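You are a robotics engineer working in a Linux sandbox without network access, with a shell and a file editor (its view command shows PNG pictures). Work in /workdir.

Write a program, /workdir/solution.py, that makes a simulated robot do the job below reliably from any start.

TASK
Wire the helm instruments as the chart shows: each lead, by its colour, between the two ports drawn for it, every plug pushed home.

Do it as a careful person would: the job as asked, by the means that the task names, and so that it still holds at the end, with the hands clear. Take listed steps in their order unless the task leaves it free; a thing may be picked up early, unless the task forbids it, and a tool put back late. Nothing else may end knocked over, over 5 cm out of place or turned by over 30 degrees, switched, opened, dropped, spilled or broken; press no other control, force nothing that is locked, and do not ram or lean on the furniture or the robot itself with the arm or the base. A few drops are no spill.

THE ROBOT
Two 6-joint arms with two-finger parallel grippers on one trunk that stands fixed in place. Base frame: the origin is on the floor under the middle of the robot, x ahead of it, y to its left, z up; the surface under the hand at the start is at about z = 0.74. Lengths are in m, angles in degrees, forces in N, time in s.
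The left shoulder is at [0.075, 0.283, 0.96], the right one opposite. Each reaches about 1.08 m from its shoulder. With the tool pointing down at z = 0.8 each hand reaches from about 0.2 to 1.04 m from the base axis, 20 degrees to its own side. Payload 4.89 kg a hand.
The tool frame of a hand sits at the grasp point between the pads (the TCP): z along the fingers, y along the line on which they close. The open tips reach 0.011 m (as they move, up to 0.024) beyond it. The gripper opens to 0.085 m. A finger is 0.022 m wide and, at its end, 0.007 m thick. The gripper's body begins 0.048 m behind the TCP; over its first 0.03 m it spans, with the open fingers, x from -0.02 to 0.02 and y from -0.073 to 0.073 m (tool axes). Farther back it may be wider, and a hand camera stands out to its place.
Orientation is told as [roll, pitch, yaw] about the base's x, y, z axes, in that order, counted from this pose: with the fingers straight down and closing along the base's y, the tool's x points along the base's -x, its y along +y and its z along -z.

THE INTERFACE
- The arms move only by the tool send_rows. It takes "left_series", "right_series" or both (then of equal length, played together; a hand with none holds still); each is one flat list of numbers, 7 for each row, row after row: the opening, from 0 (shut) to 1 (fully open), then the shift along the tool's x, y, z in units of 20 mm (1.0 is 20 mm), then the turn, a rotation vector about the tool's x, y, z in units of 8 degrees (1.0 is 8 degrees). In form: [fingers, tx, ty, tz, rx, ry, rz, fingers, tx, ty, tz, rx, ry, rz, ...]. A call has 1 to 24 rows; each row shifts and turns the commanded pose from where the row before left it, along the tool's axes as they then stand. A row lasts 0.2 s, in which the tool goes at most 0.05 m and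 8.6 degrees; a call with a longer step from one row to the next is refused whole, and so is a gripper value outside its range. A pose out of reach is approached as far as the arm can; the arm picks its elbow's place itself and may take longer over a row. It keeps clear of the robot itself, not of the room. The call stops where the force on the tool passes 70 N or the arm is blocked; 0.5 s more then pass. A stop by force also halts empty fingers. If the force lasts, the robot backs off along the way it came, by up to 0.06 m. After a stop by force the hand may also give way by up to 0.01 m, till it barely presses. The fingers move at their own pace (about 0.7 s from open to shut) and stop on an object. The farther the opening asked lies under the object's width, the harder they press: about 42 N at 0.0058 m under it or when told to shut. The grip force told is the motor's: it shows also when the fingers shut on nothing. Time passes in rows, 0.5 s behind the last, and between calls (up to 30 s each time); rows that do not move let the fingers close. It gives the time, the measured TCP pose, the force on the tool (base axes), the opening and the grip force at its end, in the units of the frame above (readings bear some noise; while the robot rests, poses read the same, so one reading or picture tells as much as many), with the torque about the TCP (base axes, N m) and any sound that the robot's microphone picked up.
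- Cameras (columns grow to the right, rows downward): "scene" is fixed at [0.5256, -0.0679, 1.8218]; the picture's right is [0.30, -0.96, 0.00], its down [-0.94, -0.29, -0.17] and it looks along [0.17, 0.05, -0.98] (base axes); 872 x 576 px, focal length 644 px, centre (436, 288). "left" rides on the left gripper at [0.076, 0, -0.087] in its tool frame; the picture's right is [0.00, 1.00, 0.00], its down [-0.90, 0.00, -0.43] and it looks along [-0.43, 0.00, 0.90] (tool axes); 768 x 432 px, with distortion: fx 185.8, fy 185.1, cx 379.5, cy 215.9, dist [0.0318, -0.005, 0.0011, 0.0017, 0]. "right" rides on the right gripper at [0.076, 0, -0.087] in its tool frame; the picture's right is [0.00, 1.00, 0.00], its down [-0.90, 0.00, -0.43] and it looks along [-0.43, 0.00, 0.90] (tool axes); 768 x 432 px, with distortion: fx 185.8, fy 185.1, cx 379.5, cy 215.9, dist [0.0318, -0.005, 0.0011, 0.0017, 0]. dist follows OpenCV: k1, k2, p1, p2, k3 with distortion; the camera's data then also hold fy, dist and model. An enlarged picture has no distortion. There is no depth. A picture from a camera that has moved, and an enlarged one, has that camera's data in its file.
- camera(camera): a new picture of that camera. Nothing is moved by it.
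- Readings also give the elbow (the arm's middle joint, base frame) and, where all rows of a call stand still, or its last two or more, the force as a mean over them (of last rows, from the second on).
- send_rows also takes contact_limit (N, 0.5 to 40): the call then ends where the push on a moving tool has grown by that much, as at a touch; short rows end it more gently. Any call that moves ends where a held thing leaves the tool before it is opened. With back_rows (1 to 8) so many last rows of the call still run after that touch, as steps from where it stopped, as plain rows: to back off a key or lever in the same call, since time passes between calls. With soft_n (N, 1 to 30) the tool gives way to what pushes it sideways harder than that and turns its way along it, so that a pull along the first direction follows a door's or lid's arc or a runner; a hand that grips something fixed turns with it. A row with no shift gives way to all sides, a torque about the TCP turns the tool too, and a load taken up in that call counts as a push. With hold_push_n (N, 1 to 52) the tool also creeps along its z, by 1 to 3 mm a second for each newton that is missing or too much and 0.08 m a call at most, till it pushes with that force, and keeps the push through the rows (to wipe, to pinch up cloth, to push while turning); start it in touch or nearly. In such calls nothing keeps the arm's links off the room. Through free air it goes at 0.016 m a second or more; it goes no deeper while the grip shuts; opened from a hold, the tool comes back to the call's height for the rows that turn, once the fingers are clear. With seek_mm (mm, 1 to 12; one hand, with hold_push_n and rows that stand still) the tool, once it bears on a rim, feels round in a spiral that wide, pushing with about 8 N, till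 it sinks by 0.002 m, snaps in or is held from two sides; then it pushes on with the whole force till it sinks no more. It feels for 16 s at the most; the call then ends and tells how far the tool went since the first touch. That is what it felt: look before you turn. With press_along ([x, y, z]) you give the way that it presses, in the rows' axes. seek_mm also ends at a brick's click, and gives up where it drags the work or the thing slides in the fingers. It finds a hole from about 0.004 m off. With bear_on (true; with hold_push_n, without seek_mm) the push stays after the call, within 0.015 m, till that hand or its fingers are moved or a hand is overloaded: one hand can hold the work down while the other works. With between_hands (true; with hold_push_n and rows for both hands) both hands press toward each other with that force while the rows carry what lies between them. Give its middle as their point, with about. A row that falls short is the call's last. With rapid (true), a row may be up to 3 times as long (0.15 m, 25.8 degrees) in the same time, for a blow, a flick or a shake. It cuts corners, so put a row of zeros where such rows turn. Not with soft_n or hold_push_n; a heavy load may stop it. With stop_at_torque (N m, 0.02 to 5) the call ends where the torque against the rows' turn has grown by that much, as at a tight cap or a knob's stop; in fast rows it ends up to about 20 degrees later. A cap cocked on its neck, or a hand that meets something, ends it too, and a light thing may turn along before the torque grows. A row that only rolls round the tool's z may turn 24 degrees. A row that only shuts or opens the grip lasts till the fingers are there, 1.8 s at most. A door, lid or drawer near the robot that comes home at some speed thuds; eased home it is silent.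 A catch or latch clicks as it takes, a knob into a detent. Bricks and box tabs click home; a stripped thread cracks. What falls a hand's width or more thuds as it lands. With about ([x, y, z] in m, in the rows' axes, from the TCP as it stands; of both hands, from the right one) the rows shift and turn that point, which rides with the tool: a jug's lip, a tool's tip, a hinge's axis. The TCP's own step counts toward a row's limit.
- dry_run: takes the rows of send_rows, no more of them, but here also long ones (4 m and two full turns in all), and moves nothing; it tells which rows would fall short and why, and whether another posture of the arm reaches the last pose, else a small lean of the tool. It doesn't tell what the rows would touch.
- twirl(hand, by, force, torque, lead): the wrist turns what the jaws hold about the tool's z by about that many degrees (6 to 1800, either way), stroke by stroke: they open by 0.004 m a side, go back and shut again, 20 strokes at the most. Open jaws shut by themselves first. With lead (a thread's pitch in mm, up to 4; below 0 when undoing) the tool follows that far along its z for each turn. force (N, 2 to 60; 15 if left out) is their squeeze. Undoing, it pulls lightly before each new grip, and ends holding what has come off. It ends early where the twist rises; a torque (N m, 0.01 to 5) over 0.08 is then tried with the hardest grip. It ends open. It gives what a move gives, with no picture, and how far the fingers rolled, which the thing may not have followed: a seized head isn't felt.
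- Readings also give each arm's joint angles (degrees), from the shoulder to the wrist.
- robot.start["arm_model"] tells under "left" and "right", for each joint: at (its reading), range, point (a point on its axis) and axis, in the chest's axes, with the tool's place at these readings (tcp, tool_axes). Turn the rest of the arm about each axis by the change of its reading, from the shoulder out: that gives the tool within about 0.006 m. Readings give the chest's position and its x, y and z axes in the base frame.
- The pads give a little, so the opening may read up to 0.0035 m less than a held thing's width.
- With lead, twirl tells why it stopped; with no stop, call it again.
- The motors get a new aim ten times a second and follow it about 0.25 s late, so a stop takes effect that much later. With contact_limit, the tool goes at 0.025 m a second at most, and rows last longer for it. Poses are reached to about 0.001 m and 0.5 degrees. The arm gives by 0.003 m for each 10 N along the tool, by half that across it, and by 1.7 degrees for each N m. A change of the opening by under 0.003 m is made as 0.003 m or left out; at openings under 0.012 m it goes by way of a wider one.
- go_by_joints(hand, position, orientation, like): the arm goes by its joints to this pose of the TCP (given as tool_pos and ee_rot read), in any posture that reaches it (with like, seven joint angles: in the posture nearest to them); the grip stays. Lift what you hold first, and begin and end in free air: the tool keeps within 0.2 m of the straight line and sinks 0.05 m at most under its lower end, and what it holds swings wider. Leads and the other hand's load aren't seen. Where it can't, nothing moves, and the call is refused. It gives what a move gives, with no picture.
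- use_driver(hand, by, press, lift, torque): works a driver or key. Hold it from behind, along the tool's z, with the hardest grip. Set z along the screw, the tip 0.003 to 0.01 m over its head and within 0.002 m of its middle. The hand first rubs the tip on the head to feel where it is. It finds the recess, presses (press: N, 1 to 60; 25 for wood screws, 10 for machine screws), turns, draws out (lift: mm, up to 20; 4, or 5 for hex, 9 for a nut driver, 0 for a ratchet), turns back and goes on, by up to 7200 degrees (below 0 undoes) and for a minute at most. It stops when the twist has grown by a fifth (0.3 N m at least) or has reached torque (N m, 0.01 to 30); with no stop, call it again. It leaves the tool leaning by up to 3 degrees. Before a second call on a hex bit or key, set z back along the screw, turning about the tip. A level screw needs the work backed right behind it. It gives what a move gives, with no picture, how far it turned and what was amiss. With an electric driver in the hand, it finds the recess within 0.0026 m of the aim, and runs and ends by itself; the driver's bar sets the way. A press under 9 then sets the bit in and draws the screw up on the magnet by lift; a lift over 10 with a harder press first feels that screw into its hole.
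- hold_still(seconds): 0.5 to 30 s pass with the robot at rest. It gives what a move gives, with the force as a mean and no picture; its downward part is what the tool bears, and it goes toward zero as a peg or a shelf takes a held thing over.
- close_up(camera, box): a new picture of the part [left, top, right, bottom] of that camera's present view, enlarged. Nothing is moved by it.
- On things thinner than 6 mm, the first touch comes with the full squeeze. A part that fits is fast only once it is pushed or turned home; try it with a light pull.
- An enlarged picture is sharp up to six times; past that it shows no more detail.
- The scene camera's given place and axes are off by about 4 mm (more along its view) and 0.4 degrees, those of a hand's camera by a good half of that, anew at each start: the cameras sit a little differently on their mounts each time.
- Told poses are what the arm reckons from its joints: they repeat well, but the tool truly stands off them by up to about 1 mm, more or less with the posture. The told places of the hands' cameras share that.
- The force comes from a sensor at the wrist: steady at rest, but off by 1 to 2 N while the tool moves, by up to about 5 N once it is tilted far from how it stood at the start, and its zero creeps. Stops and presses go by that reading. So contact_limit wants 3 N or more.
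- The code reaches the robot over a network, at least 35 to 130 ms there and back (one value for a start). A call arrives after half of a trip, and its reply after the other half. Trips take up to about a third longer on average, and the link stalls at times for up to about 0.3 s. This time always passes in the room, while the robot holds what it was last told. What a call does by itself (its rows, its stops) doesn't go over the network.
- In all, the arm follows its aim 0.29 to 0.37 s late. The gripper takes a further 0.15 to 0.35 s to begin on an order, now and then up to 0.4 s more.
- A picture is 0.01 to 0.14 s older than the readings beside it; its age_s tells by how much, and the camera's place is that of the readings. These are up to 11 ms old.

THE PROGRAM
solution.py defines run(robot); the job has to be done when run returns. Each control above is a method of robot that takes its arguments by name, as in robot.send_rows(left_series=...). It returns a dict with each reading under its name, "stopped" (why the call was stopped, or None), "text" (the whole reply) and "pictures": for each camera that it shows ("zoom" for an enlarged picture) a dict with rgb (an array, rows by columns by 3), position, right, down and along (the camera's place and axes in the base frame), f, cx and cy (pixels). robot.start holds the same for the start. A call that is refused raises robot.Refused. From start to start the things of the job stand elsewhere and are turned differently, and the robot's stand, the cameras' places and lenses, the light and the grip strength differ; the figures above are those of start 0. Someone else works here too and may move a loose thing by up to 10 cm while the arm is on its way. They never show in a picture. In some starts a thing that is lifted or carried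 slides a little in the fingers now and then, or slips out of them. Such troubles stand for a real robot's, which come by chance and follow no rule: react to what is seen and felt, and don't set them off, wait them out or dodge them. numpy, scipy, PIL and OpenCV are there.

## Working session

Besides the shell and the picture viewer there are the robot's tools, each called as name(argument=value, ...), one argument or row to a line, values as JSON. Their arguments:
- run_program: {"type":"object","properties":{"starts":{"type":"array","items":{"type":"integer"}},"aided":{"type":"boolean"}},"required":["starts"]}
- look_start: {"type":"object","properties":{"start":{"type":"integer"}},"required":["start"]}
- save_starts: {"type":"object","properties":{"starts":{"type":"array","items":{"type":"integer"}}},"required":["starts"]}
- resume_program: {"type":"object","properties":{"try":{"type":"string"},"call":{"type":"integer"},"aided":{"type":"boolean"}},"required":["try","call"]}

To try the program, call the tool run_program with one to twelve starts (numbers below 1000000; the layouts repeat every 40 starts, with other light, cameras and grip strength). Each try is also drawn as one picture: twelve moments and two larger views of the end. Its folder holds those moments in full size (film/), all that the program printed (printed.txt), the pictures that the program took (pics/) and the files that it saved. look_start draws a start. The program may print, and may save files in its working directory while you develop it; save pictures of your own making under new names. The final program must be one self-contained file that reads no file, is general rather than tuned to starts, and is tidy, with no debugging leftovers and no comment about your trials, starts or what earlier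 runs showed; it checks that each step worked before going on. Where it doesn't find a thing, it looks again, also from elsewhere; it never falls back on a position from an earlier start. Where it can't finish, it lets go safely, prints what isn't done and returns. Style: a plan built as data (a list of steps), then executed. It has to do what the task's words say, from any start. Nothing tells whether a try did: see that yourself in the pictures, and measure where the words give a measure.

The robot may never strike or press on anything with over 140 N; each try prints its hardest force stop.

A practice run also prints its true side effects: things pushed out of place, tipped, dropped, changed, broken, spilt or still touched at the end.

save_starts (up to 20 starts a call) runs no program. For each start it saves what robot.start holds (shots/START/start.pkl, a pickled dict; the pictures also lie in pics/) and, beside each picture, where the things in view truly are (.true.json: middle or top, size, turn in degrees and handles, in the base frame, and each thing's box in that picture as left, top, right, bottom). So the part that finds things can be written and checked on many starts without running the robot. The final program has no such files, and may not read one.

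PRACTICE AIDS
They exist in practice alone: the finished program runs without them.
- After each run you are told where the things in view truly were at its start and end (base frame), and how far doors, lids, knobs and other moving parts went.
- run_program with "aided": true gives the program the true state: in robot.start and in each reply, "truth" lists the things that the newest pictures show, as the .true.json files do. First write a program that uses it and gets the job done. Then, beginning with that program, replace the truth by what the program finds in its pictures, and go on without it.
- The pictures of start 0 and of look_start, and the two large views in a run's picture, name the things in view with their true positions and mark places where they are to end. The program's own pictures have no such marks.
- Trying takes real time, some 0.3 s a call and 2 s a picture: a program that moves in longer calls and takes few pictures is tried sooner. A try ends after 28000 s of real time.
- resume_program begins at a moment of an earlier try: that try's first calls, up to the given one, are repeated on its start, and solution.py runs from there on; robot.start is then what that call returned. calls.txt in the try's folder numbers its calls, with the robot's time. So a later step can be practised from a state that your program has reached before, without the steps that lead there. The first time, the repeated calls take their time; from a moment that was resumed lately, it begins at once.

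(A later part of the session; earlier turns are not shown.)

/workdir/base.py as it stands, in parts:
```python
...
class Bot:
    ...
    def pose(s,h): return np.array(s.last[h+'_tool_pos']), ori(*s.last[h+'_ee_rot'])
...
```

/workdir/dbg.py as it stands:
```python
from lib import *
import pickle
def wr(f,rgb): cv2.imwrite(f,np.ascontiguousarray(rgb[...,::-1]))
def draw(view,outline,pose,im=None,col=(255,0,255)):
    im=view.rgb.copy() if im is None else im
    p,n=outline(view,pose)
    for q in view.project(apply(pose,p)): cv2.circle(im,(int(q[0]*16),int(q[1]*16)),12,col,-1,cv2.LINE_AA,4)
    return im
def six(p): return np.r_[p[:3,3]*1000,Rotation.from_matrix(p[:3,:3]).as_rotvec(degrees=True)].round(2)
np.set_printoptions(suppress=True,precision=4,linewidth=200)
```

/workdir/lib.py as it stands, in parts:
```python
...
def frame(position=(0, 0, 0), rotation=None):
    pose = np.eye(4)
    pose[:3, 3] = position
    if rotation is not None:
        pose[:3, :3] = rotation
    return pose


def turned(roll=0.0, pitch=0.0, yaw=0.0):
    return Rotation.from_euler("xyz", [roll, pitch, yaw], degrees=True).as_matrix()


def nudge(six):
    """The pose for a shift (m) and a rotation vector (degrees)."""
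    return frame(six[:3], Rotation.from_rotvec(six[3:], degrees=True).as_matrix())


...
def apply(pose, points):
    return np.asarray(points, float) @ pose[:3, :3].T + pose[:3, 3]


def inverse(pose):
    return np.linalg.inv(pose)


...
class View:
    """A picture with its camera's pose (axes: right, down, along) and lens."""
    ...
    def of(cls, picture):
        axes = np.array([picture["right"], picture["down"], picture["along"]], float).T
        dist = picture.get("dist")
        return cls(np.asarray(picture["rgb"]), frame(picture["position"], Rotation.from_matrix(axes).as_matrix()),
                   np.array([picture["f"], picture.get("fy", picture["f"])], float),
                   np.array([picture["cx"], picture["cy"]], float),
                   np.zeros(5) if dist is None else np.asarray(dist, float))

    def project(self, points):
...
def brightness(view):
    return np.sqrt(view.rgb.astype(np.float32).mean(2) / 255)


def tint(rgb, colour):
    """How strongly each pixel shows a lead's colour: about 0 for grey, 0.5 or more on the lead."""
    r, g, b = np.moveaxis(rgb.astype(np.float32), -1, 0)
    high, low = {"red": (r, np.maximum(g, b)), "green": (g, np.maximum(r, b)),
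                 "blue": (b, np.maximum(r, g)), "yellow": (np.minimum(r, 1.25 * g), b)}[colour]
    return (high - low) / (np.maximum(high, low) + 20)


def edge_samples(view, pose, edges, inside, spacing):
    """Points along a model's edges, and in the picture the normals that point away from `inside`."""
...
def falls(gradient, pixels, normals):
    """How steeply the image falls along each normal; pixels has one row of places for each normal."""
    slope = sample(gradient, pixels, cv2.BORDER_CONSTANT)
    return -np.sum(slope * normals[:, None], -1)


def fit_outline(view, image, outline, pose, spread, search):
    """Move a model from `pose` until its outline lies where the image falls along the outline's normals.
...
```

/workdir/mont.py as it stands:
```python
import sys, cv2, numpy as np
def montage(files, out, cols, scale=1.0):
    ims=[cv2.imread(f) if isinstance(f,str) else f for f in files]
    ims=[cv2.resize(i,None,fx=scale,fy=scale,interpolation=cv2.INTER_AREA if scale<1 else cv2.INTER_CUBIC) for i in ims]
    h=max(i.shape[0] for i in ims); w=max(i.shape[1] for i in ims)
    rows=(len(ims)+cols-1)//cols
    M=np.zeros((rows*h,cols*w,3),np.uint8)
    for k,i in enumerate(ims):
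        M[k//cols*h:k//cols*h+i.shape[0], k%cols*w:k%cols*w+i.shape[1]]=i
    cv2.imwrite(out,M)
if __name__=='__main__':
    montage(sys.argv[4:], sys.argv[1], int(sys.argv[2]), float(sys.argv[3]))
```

run_program(
  starts=[0,2,7,9,15,24,32,37],
)

```text
start 0: the program ran to its end; ended at 58 s after 56 calls; force stops 0; side effects: none; picture: runs/007_start0/film.png
truly, at the start (base frame, m): red instrument lead middle [0.616, -0.046, 0.755]; red instrument plug middle [0.618, 0.239, 0.76], turned 1.0 degrees; red instrument plug middle [0.613, -0.33, 0.76], turned 1.0 degrees; yellow instrument lead middle [0.661, 0.044, 0.755]; yellow instrument plug middle [0.665, 0.328, 0.76], turned 0.0 degrees; yellow instrument plug middle [0.659, -0.241, 0.76], turned 0.0 degrees; blue instrument lead middle [0.705, -0.027, 0.755]; blue instrument plug middle [0.709, 0.258, 0.76], turned 0.0 degrees; blue instrument plug middle [0.703, -0.311, 0.76], turned 0.0 degrees; green instrument lead middle [0.752, 0.062, 0.755]; green instrument plug middle [0.755, 0.347, 0.76], turned 1.0 degrees; green instrument plug middle [0.749, -0.222, 0.76], turned 0.0 degrees
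truly, at the end (base frame, m): red instrument lead middle [0.616, -0.046, 0.755]; red instrument plug middle [0.618, 0.239, 0.76], turned 1.0 degrees; red instrument plug middle [0.613, -0.33, 0.76], turned 1.0 degrees; yellow instrument lead middle [0.661, 0.044, 0.755]; yellow instrument plug middle [0.665, 0.328, 0.76], turned 0.0 degrees; yellow instrument plug middle [0.659, -0.241, 0.76], turned 0.0 degrees; blue instrument lead middle [0.705, -0.027, 0.755]; blue instrument plug middle [0.709, 0.258, 0.76], turned 0.0 degrees; blue instrument plug middle [0.703, -0.311, 0.76], turned 0.0 degrees; green instrument lead middle [0.752, 0.062, 0.755]; green instrument plug middle [0.755, 0.347, 0.76], turned 1.0 degrees; green instrument plug middle [0.749, -0.222, 0.76], turned 0.0 degrees; helm instrument board middle [0.756, 0.012, 0.803], turned -91.0 degrees; wiring chart middle [1.044, 0.036, 0.873], turned -90.0 degrees
['stopped', 'text', 'taken', 'pictures']

start 2: the program ran to its end; ended at 9 s after 9 calls; force stops 0; side effects: none; picture: runs/007_start2/film.png
truly, at the start (base frame, m): red instrument lead middle [0.662, -0.162, 0.755]; red instrument plug middle [0.659, 0.123, 0.76], turned 2.0 degrees; red instrument plug middle [0.665, -0.446, 0.76], turned 2.0 degrees; yellow instrument lead middle [0.706, -0.071, 0.755]; yellow instrument plug middle [0.704, 0.213, 0.76], turned 2.0 degrees; yellow instrument plug middle [0.709, -0.356, 0.76], turned 2.0 degrees; blue instrument lead middle [0.751, -0.141, 0.755]; blue instrument plug middle [0.749, 0.143, 0.76], turned 2.0 degrees; blue instrument plug middle [0.754, -0.426, 0.76], turned 2.0 degrees; green instrument lead middle [0.796, -0.051, 0.755]; green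 instrument plug middle [0.794, 0.234, 0.76], turned 2.0 degrees; green instrument plug middle [0.799, -0.335, 0.76], turned 1.0 degrees
truly, at the end (base frame, m): red instrument lead middle [0.662, -0.162, 0.755]; red instrument plug middle [0.659, 0.123, 0.76], turned 2.0 degrees; red instrument plug middle [0.665, -0.446, 0.76], turned 2.0 degrees; yellow instrument lead middle [0.706, -0.071, 0.755]; yellow instrument plug middle [0.704, 0.213, 0.76], turned 2.0 degrees; yellow instrument plug middle [0.709, -0.356, 0.76], turned 2.0 degrees; blue instrument lead middle [0.751, -0.141, 0.755]; blue instrument plug middle [0.749, 0.143, 0.76], turned 2.0 degrees; blue instrument plug middle [0.754, -0.426, 0.76], turned 2.0 degrees; green instrument lead middle [0.796, -0.051, 0.755]; green instrument plug middle [0.794, 0.234, 0.76], turned 2.0 degrees; green instrument plug middle [0.799, -0.335, 0.76], turned 1.0 degrees; helm instrument board middle [0.802, -0.101, 0.803], turned -90.0 degrees
['stopped', 'text', 'taken', 'pictures']

start 7: the program ran to its end; ended at 9 s after 9 calls; force stops 0; side effects: none; picture: runs/007_start7/film.png
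truly, at the start (base frame, m): red instrument lead middle [0.508, 0.025, 0.755]; red instrument plug middle [0.509, 0.309, 0.76], turned 1.0 degrees; red instrument plug middle [0.508, -0.26, 0.76], turned 1.0 degrees; yellow instrument lead middle [0.553, 0.115, 0.755]; yellow instrument plug middle [0.555, 0.399, 0.76], turned 1.0 degrees; yellow instrument plug middle [0.553, -0.17, 0.76], turned 1.0 degrees; blue instrument lead middle [0.598, 0.044, 0.755]; blue instrument plug middle [0.599, 0.329, 0.76], turned 1.0 degrees; blue instrument plug middle [0.598, -0.24, 0.76], turned 1.0 degrees; green instrument lead middle [0.644, 0.134, 0.755]; green instrument plug middle [0.645, 0.418, 0.76], turned 1.0 degrees; green instrument plug middle [0.643, -0.151, 0.76], turned 1.0 degrees; helm instrument board middle [0.649, 0.084, 0.803], turned -90.0 degrees
truly, at the end (base frame, m): red instrument lead middle [0.508, 0.025, 0.755]; red instrument plug middle [0.509, 0.309, 0.76], turned 1.0 degrees; red instrument plug middle [0.508, -0.26, 0.76], turned 1.0 degrees; yellow instrument lead middle [0.553, 0.115, 0.755]; yellow instrument plug middle [0.555, 0.399, 0.76], turned 1.0 degrees; yellow instrument plug middle [0.553, -0.17, 0.76], turned 1.0 degrees; blue instrument lead middle [0.598, 0.044, 0.755]; blue instrument plug middle [0.599, 0.329, 0.76], turned 1.0 degrees; blue instrument plug middle [0.598, -0.24, 0.76], turned 1.0 degrees; green instrument lead middle [0.644, 0.134, 0.755]; green instrument plug middle [0.645, 0.418, 0.76], turned 1.0 degrees; green instrument plug middle [0.643, -0.151, 0.76], turned 1.0 degrees; helm instrument board middle [0.649, 0.084, 0.803], turned -90.0 degrees; wiring chart middle [0.944, 0.086, 0.873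], turned -90.0 degrees
['stopped', 'text', 'taken', 'pictures']

start 9: the program ran to its end; ended at 9 s after 9 calls; force stops 0; side effects: none; picture: runs/007_start9/film.png
truly, at the start (base frame, m): red instrument lead middle [0.518, -0.11, 0.755]; red instrument plug middle [0.514, 0.174, 0.76], turned 2.0 degrees; red instrument plug middle [0.521, -0.395, 0.76], turned 2.0 degrees; yellow instrument lead middle [0.561, -0.02, 0.755]; yellow instrument plug middle [0.559, 0.265, 0.76], turned 2.0 degrees; yellow instrument plug middle [0.565, -0.304, 0.76], turned 2.0 degrees; blue instrument lead middle [0.607, -0.09, 0.755]; blue instrument plug middle [0.604, 0.195, 0.76], turned 2.0 degrees; blue instrument plug middle [0.611, -0.374, 0.76], turned 2.0 degrees; green instrument lead middle [0.651, 0.001, 0.755]; green instrument plug middle [0.649, 0.286, 0.76], turned 2.0 degrees; green instrument plug middle [0.655, -0.283, 0.76], turned 2.0 degrees
truly, at the end (base frame, m): red instrument lead middle [0.518, -0.11, 0.755]; red instrument plug middle [0.514, 0.174, 0.76], turned 2.0 degrees; red instrument plug middle [0.521, -0.395, 0.76], turned 2.0 degrees; yellow instrument lead middle [0.561, -0.02, 0.755]; yellow instrument plug middle [0.559, 0.265, 0.76], turned 2.0 degrees; yellow instrument plug middle [0.565, -0.304, 0.76], turned 2.0 degrees; blue instrument lead middle [0.607, -0.09, 0.755]; blue instrument plug middle [0.604, 0.195, 0.76], turned 2.0 degrees; blue instrument plug middle [0.611, -0.374, 0.76], turned 2.0 degrees; green instrument lead middle [0.651, 0.001, 0.755]; green instrument plug middle [0.649, 0.286, 0.76], turned 2.0 degrees; green instrument plug middle [0.655, -0.283, 0.76], turned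 2.0 degrees; helm instrument board middle [0.657, -0.049, 0.803], turned -89.0 degrees; wiring chart middle [0.944, -0.064, 0.873], turned -90.0 degrees
['stopped', 'text', 'taken', 'pictures']

start 15: the program ran to its end; ended at 8 s after 9 calls; force stops 0; side effects: none; picture: runs/007_start15/film.png
truly, at the start (base frame, m): red instrument lead middle [0.667, -0.09, 0.755]; red instrument plug middle [0.668, 0.194, 0.76], turned 1.0 degrees; red instrument plug middle [0.667, -0.375, 0.76], turned 1.0 degrees; yellow instrument lead middle [0.712, 0.0, 0.755]; yellow instrument plug middle [0.713, 0.284, 0.76], turned 1.0 degrees; yellow instrument plug middle [0.712, -0.285, 0.76], turned 1.0 degrees; blue instrument lead middle [0.757, -0.071, 0.755]; blue instrument plug middle [0.758, 0.214, 0.76], turned 1.0 degrees; blue instrument plug middle [0.757, -0.355, 0.76], turned 1.0 degrees; green instrument lead middle [0.802, 0.019, 0.755]; green instrument plug middle [0.803, 0.304, 0.76], turned 1.0 degrees; green instrument plug middle [0.802, -0.265, 0.76], turned 1.0 degrees
truly, at the end (base frame, m): red instrument lead middle [0.667, -0.09, 0.755]; red instrument plug middle [0.668, 0.194, 0.76], turned 1.0 degrees; red instrument plug middle [0.667, -0.375, 0.76], turned 1.0 degrees; yellow instrument lead middle [0.712, 0.0, 0.755]; yellow instrument plug middle [0.713, 0.284, 0.76], turned 1.0 degrees; yellow instrument plug middle [0.712, -0.285, 0.76], turned 1.0 degrees; blue instrument lead middle [0.757, -0.071, 0.755]; blue instrument plug middle [0.758, 0.214, 0.76], turned 1.0 degrees; blue instrument plug middle [0.757, -0.355, 0.76], turned 1.0 degrees; green instrument lead middle [0.802, 0.019, 0.755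]; green instrument plug middle [0.803, 0.304, 0.76], turned 1.0 degrees; green instrument plug middle [0.802, -0.265, 0.76], turned 1.0 degrees; helm instrument board middle [0.808, -0.031, 0.803], turned -90.0 degrees
['stopped', 'text', 'taken', 'pictures']

start 24: the program ran to its end; ended at 8 s after 9 calls; force stops 0; side effects: none; picture: runs/007_start24/film.png
truly, at the start (base frame, m): red instrument lead middle [0.662, 0.028, 0.755]; red instrument plug middle [0.659, 0.312, 0.76], turned 2.0 degrees; red instrument plug middle [0.665, -0.257, 0.76], turned 2.0 degrees; yellow instrument lead middle [0.706, 0.119, 0.755]; yellow instrument plug middle [0.704, 0.403, 0.76], turned 2.0 degrees; yellow instrument plug middle [0.709, -0.166, 0.76], turned 2.0 degrees; blue instrument lead middle [0.751, 0.048, 0.755]; blue instrument plug middle [0.749, 0.333, 0.76], turned 2.0 degrees; blue instrument plug middle [0.755, -0.236, 0.76], turned 2.0 degrees; green instrument lead middle [0.796, 0.139, 0.755]; green instrument plug middle [0.794, 0.424, 0.76], turned 2.0 degrees; green instrument plug middle [0.799, -0.145, 0.76], turned 2.0 degrees
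truly, at the end (base frame, m): red instrument lead middle [0.662, 0.028, 0.755]; red instrument plug middle [0.659, 0.312, 0.76], turned 2.0 degrees; red instrument plug middle [0.665, -0.257, 0.76], turned 2.0 degrees; yellow instrument lead middle [0.706, 0.119, 0.755]; yellow instrument plug middle [0.704, 0.403, 0.76], turned 2.0 degrees; yellow instrument plug middle [0.709, -0.166, 0.76], turned 2.0 degrees; blue instrument lead middle [0.751, 0.048, 0.755]; blue instrument plug middle [0.749, 0.333, 0.76], turned 2.0 degrees; blue instrument plug middle [0.755, -0.236, 0.76], turned 2.0 degrees; green instrument lead middle [0.796, 0.139, 0.755]; green instrument plug middle [0.794, 0.424, 0.76], turned 2.0 degrees; green instrument plug middle [0.799, -0.145, 0.76], turned 2.0 degrees; helm instrument board middle [0.802, 0.089, 0.803], turned -90.0 degrees
['stopped', 'text', 'taken', 'pictures']

start 32: the program ran to its end; ended at 9 s after 9 calls; force stops 0; side effects: none; picture: runs/007_start32/film.png
truly, at the start (base frame, m): red instrument lead middle [0.573, -0.15, 0.755]; red instrument plug middle [0.566, 0.134, 0.76], turned 2.0 degrees; red instrument plug middle [0.579, -0.435, 0.76], turned 2.0 degrees; yellow instrument lead middle [0.615, -0.059, 0.755]; yellow instrument plug middle [0.609, 0.225, 0.76], turned 2.0 degrees; yellow instrument plug middle [0.622, -0.344, 0.76], turned 2.0 degrees; blue instrument lead middle [0.662, -0.129, 0.755]; blue instrument plug middle [0.656, 0.156, 0.76], turned 2.0 degrees; blue instrument plug middle [0.669, -0.413, 0.76], turned 2.0 degrees; green instrument lead middle [0.705, -0.038, 0.755]; green instrument plug middle [0.699, 0.247, 0.76], turned 3.0 degrees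; green instrument plug middle [0.712, -0.322, 0.76], turned 2.0 degrees
truly, at the end (base frame, m): red instrument lead middle [0.573, -0.15, 0.755]; red instrument plug middle [0.566, 0.134, 0.76], turned 2.0 degrees; red instrument plug middle [0.579, -0.435, 0.76], turned 2.0 degrees; yellow instrument lead middle [0.615, -0.059, 0.755]; yellow instrument plug middle [0.609, 0.225, 0.76], turned 2.0 degrees; yellow instrument plug middle [0.622, -0.344, 0.76], turned 2.0 degrees; blue instrument lead middle [0.662, -0.129, 0.755]; blue instrument plug middle [0.656, 0.156, 0.76], turned 2.0 degrees; blue instrument plug middle [0.669, -0.413, 0.76], turned 2.0 degrees; green instrument lead middle [0.705, -0.038, 0.755]; green instrument plug middle [0.699, 0.247, 0.76], turned 3.0 degrees; green instrument plug middle [0.712, -0.322, 0.76], turned 2.0 degrees; helm instrument board middle [0.711, -0.087, 0.803], turned -89.0 degrees; wiring chart middle [0.994, -0.114, 0.873], turned -90.0 degrees
['stopped', 'text', 'taken', 'pictures']

start 37: the program ran to its end; ended at 8 s after 9 calls; force stops 0; side effects: none; picture: runs/007_start37/film.png
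truly, at the start (base frame, m): red instrument lead middle [0.618, 0.044, 0.755]; red instrument plug middle [0.621, 0.328, 0.76], turned 0.0 degrees; red instrument plug middle [0.615, -0.241, 0.76], turned 0.0 degrees; yellow instrument lead middle [0.664, 0.134, 0.755]; yellow instrument plug middle [0.667, 0.418, 0.76], turned 0.0 degrees; yellow instrument plug middle [0.662, -0.151, 0.76], turned 0.0 degrees; blue instrument lead middle [0.708, 0.062, 0.755]; blue instrument plug middle [0.712, 0.347, 0.76], turned 0.0 degrees; blue instrument plug middle [0.706, -0.222, 0.76], turned 0.0 degrees; green instrument lead middle [0.754, 0.152, 0.755]; green instrument plug middle [0.758, 0.437, 0.76], turned 1.0 degrees; green instrument plug middle [0.752, -0.132, 0.76], turned 0.0 degrees
truly, at the end (base frame, m): red instrument lead middle [0.618, 0.044, 0.755]; red instrument plug middle [0.621, 0.328, 0.76], turned 0.0 degrees; red instrument plug middle [0.615, -0.241, 0.76], turned 0.0 degrees; yellow instrument lead middle [0.664, 0.134, 0.755]; yellow instrument plug middle [0.667, 0.418, 0.76], turned 0.0 degrees; yellow instrument plug middle [0.662, -0.151, 0.76], turned 0.0 degrees; blue instrument lead middle [0.708, 0.062, 0.755]; blue instrument plug middle [0.712, 0.347, 0.76], turned 0.0 degrees; blue instrument plug middle [0.706, -0.222, 0.76], turned 0.0 degrees; green instrument lead middle [0.754, 0.152, 0.755]; green instrument plug middle [0.758, 0.437, 0.76], turned 1.0 degrees; green instrument plug middle [0.752, -0.132, 0.76], turned 0.0 degrees; helm instrument board middle [0.759, 0.102, 0.803], turned -91.0 degrees
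['stopped', 'text', 'taken', 'pictures']
```

```bash
cd /workdir; ls runs; python3 - <<'E'
from dbg import *
from mont import montage
import glob
ims=[]
for f in sorted(glob.glob('runs/0*/log.pkl'))[4:]:
    for l in pickle.load(open(f,'rb')):
        if l[0]=='fingers' and l[1]=='left': ims.append(l[2]['rgb'][...,::-1])
        if l[0]=='survey' and l[1]=='right': ims.append(l[2]['rgb'][...,::-1])
montage(ims,'tmp/a.png',4,0.6)
E
```

```text
003_start0
004_start0
005_start0
006_start0
007_start0
007_start15
007_start2
007_start24
007_start32
007_start37
007_start7
007_start9
```

View /workdir/tmp/a.png

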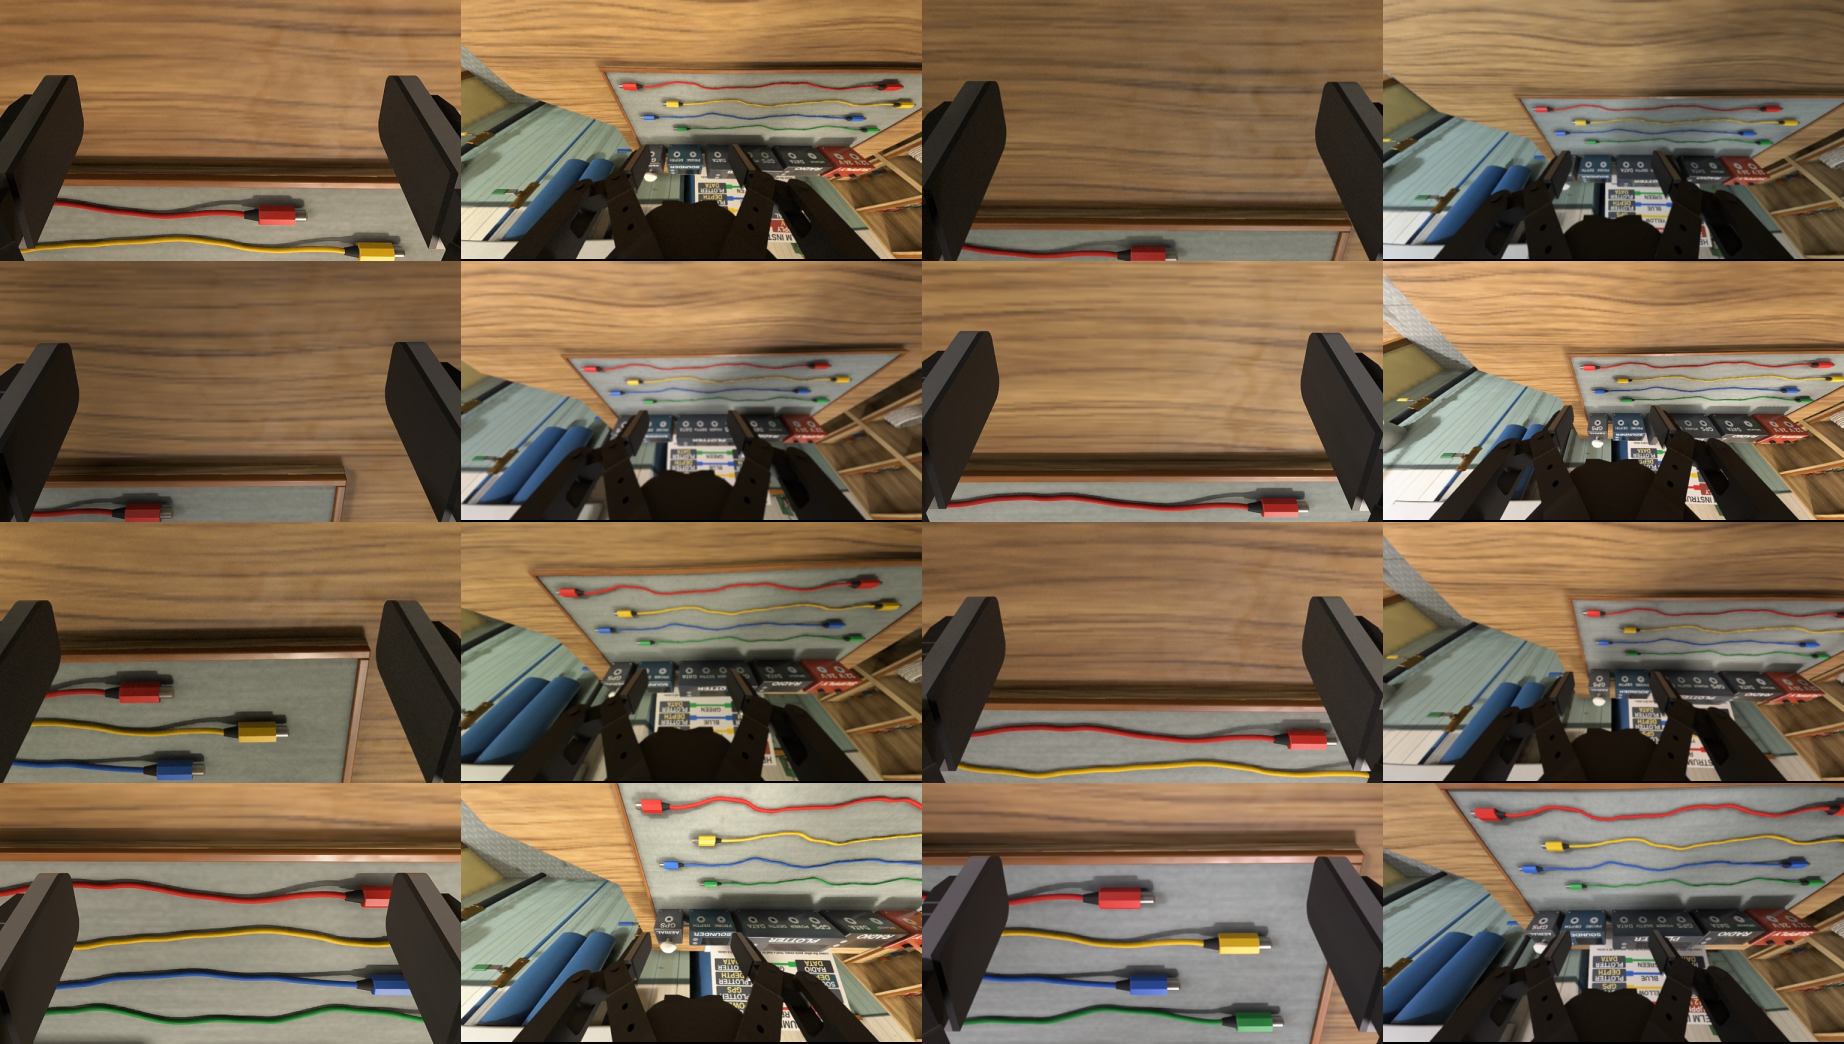

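```bash
cd /workdir; cat > calib.py <<'E'
from dbg import *
import lib, glob
def edges(view,image,outline,pose,reach=4):
    g=np.dstack([ndimage.gaussian_filter(image,1.3,order=o) for o in ((0,1),(1,0))])
    pts,n=outline(view,pose); px=view.project(apply(pose,pts)); st=np.arange(-reach,reach+.01,.1)
    sl=falls(g,px[:,None]+st[:,None]*n[:,None],n); b=sl.argmax(1); ok=(sl.max(1)>0.012)&(b>0)&(b<len(st)-1)
    return pts[ok],n[ok],(px+st[b][:,None]*n)[ok]
L=pickle.load(open('runs/007_start0/log.pkl','rb'))
def V(l):
    v=View.of(l[2]); tool=frame(l[3][0],l[3][1]); m=inverse(tool)@v.pose; 
    v.pose=frame(apply(tool,[0.076,0,-0.087]),v.pose[:3,:3]); return v,tool
for tag,G,outl,img in (('plug',frame([0.665,0.328,0.76],turned(0,0,89.5)),plug_outline,lambda v:tint(v.rgb,'yellow')),('ring',frame([0.8435,0.154,0.797],turned(0,0,-0.6)),ring_outline,brightness)):
    obs=[]
    for l in L:
        if l[0]!=tag: continue
        v,tool=V(l); q,s=fit_outline(v,img(v),outl,G,[.01,.01,.01,3,3,3] if tag=='plug' else [.01,.01,.01,1,1,1],0.008)
        print(tag,q[:3,3],six(inverse(G)@q)[3:],round(s,2))
        if s>0.6: obs.append((v,*edges(v,img(v),outl,q)))
    def res(x):
        out=[]
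        for i,(v,p,n,f) in enumerate(obs):
            w=replace(v,pose=v.pose@nudge(np.r_[0,0,0,x[8:11]])); w.pose[:3,3]+=x[11+3*i:14+3*i]/1000
            if tag=='plug': P=p*[x[6],x[7],x[7]]
            else: P=p*np.where(np.linalg.norm(p,axis=1)>0.008,x[6],x[7])[:,None]
            out.append(np.sum((w.project(apply(G@nudge(np.r_[x[:3]/1000,x[3:6]]),P))-f)*n,1))
        return np.r_[np.concatenate(out),x[8:11]/0.25,x[11:]/0.1,x[3:6]/10]
    x=np.r_[np.zeros(6),1,1,np.zeros(3+3*len(obs))]
    r=least_squares(res,x,loss='soft_l1',f_scale=0.7); print(r.x[:11], 'rms',np.median(abs(r.fun)), abs(r.x[11:]).max())
E
python3 calib.py
```

```text
plug [0.6642 0.3354 0.7515] [-0.35 -1.05 -0.46] 0.95
plug [0.6643 0.3378 0.7516] [-2.66  0.11 -0.5 ] 0.95
plug [0.6643 0.3324 0.7547] [-1.39  1.14 -0.13] 0.59
plug [0.6636 0.3238 0.7504] [-0.03 -0.69 -0.37] 0.58
plug [0.6641 0.338  0.7513] [-2.11 -0.95 -0.48] 0.99
plug [0.6621 0.3359 0.7512] [-3.91  0.9   0.08] 0.91
plug [0.6662 0.3362 0.751 ] [-3.29 -0.16 -0.3 ] 0.91
[ 3.7156  0.173  -4.4538 -3.9346  0.2798 -0.5662  0.9844  0.9524  0.2187 -0.21    0.0505] rms 0.2890128932591929 0.7828582905611043
ring [0.8394 0.1537 0.7969] [-0.    0.08 -0.16] 0.85
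ring [0.8387 0.1535 0.7966] [ 0.    0.1  -0.04] 0.89
ring [0.8407 0.1538 0.7967] [ 0.    0.15 -0.13] 0.82
ring [0.8396 0.1538 0.7982] [ 0.    0.12 -0.08] 0.83
ring [0.8393 0.1545 0.7965] [ 0.    0.15 -0.11] 0.83
ring [0.8394 0.1529 0.7967] [-0.    0.18 -0.1 ] 0.83
ring [0.8401 0.1558 0.798 ] [ 0.    0.13 -0.26] 0.81
ring [0.8404 0.1518 0.7981] [-0.    0.15 -0.01] 0.81
[ 1.1814  0.1099 -1.9258  0.2032 -0.5858 -0.0837  1.0343  0.9956 -0.2056  0.0865 -0.1168] rms 0.5143561306347482 0.19167987967555014
```

```bash
cd /workdir; python3 - <<'E'
from dbg import *
L=pickle.load(open('runs/007_start0/log.pkl','rb'))
f=[l for l in L if l[0]=='fingers'][0][2]['rgb']; r=[l for l in L if l[0]=='ring']
g=lambda i:(255*(i/255)**0.6).astype(np.uint8)
a=cv2.resize(g(f[110:430,0:160]),None,fx=2,fy=2,interpolation=cv2.INTER_CUBIC)
b=cv2.resize(r[2][2]['rgb'][90:350,250:510],(640,640),interpolation=cv2.INTER_CUBIC)
c=cv2.resize(r[3][2]['rgb'][90:350,250:510],(640,640),interpolation=cv2.INTER_CUBIC)
wr('tmp/a.png',np.hstack([a,b,c]))
E
```

```text
(no output)
```

View /workdir/tmp/a.png

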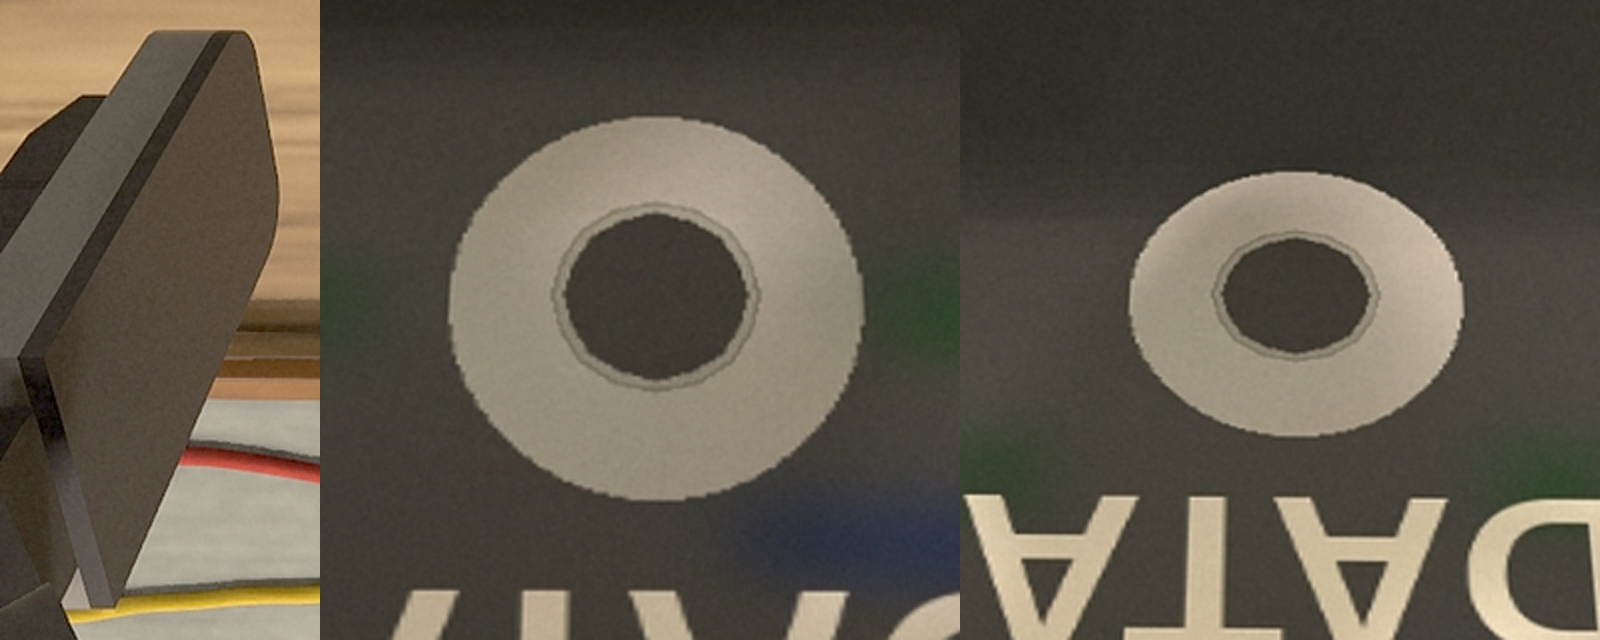

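```bash
cd /workdir; cat > calib2.py <<'E'
from dbg import *
import lib, glob
exec(open('calib.py').read().split("for tag,G")[0].split('import lib, glob')[1])
obs=[]; G=frame([0.8435,0.154,0.797],turned(0,0,-0.6))
for l in L:
    if l[0]!='ring': continue
    v,tool=V(l); q,s=fit_outline(v,brightness(v),ring_outline,G,[.01,.01,.01,1,1,1],0.008)
    obs.append((v,*edges(v,brightness(v),ring_outline,q,6)))
def res(x):
    out=[]
    for i,(v,p,n,f) in enumerate(obs):
        w=replace(v,pose=v.pose@nudge(np.r_[0,0,0,x[9:12]])); w.pose[:3,3]+=x[12+3*i:15+3*i]/1000
        big=(np.linalg.norm(p,axis=1)>0.008)[:,None]
        P=p*np.where(big,x[6],x[7])+np.where(big,0,[x[8]/1000,0,0])
        out.append(np.sum((w.project(apply(G@nudge(np.r_[x[:3]/1000,x[3:6]]),P))-f)*n,1))
    return np.r_[np.concatenate(out),x[9:12]/0.25,x[12:]/0.1,x[3:6]/10]
r=least_squares(res,np.r_[np.zeros(6),1,1,0,np.zeros(3+3*len(obs))],loss='soft_l1',f_scale=0.7); print(r.x[:12], 'rms',np.median(abs(r.fun)), abs(r.x[12:]).max())
# fingers
def segs(sh,side):
    tip,inner,farx,rt=sh; I=side*inner
    return [([0.011,side*(inner+0.0065),tip],[0.011,side*(inner+0.0015),tip]),([0.007,I,tip+rt],[-0.007,I,tip+rt]),([farx,I,tip-0.004],[farx,I,tip-0.03])]
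sh0=np.array([0.0095,0.0425,-0.011,0.0])
def outl(view,pose,sh=sh0):
    P=[];N=[]
    for side in(-1,1):
        p,n=edge_samples(view,pose,segs(sh,side),[0,side*0.05,-0.01],3); P.append(p);N.append(-n)
    return np.vstack(P),np.vstack(N)
obs=[]
for f in sorted(glob.glob('runs/007*/log.pkl')):
    for l in pickle.load(open(f,'rb')):
        if l[0]!='fingers': continue
        v,tool=V(l); q,s=fit_outline(v,brightness(v),outl,tool,[.003,.003,.003,.3,.3,.3],0.008)
        p,n,fd=edges(v,brightness(v),outl,q,6); obs.append((v,tool,p,n,fd,six(inverse(tool)@q),f[9:-8]+l[1]))
def res(x):
    out=[]
    for i,(v,tool,p,n,f,_,_) in enumerate(obs):
        k=np.where(abs(p[:,0]-0.011)<1e-6,0,np.where(abs(p[:,0]+0.011)<1e-6,2,1))
        P=p.copy(); P[k==0,2]+=x[0]/1000; P[k==1,2]+=x[1]/1000; P[k==2,0]+=x[2]/1000; P[:,1]+=np.sign(p[:,1])*x[3]/1000
        e=x[4+6*i:10+6*i]; C=inverse(tool)@v.pose
        out.append(np.sum((v.project(apply(tool@C@nudge(np.r_[e[:3]/1000,e[3:]])@inverse(C),P))-f)*n,1)); out.append(e/[2,2,3,.25,.25,.25])
    return np.concatenate(out+[[x[3]/0.05]])
r=least_squares(res,np.zeros(4+6*len(obs)),loss='soft_l1',f_scale=0.7); print(r.x[:4],np.median(abs(r.fun)))
E=r.x[4:].reshape(-1,6)
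for o,e in zip(obs,E): print(o[-1],e.round(2))
print(E.mean(0),E.std(0))
E
python3 calib2.py
```

```text
[ 1.3926  0.0603 -1.9578 -0.2736 -0.3121 -0.1155  1.034   0.9933 -0.4468 -0.1951  0.0721 -0.1145] rms 0.2236365988667463 0.18905827605264633
[ 3.4808  1.5331  1.6318 -0.0058] 0.19328751547151612
start0left [ 0.27  1.59  0.78 -0.04 -0.06 -0.02]
start0right [ 0.67 -1.42  1.52  0.06 -0.07 -0.05]
start15left [ 2.49  1.05 -2.29  0.06 -0.01  0.11]
start15right [ 0.74  4.07 -1.88  0.17  0.   -0.03]
start2left [ 0.48  1.41 -1.16 -0.05 -0.01 -0.2 ]
start2right [-1.01  3.25  0.81  0.09 -0.03 -0.03]
start24left [-0.6  -0.53  0.48  0.28  0.02  0.18]
start24right [ 0.69 -0.01  0.98  0.1   0.01  0.04]
start32left [-2.73 -1.41 -1.27  0.16 -0.1  -0.  ]
start32right [-1.93  0.71  0.8   0.06  0.04  0.02]
start37left [ 0.55 -0.05  2.69 -0.15 -0.11 -0.03]
start37right [ 1.22  5.4   1.46 -0.12  0.01 -0.03]
start7left [-0.17  4.49 -1.71  0.49  0.23 -0.24]
start7right [ 2.25  3.   -1.54 -0.03  0.06  0.15]
start9left [ 1.58 -0.17  2.06  0.04  0.08  0.03]
start9right [-1.1   0.82  2.09 -0.49  0.17 -0.2 ]
[ 0.2122  1.3872  0.2389  0.0384  0.0137 -0.018 ] [1.3782 2.0276 1.5727 0.2036 0.087  0.113 ]
```

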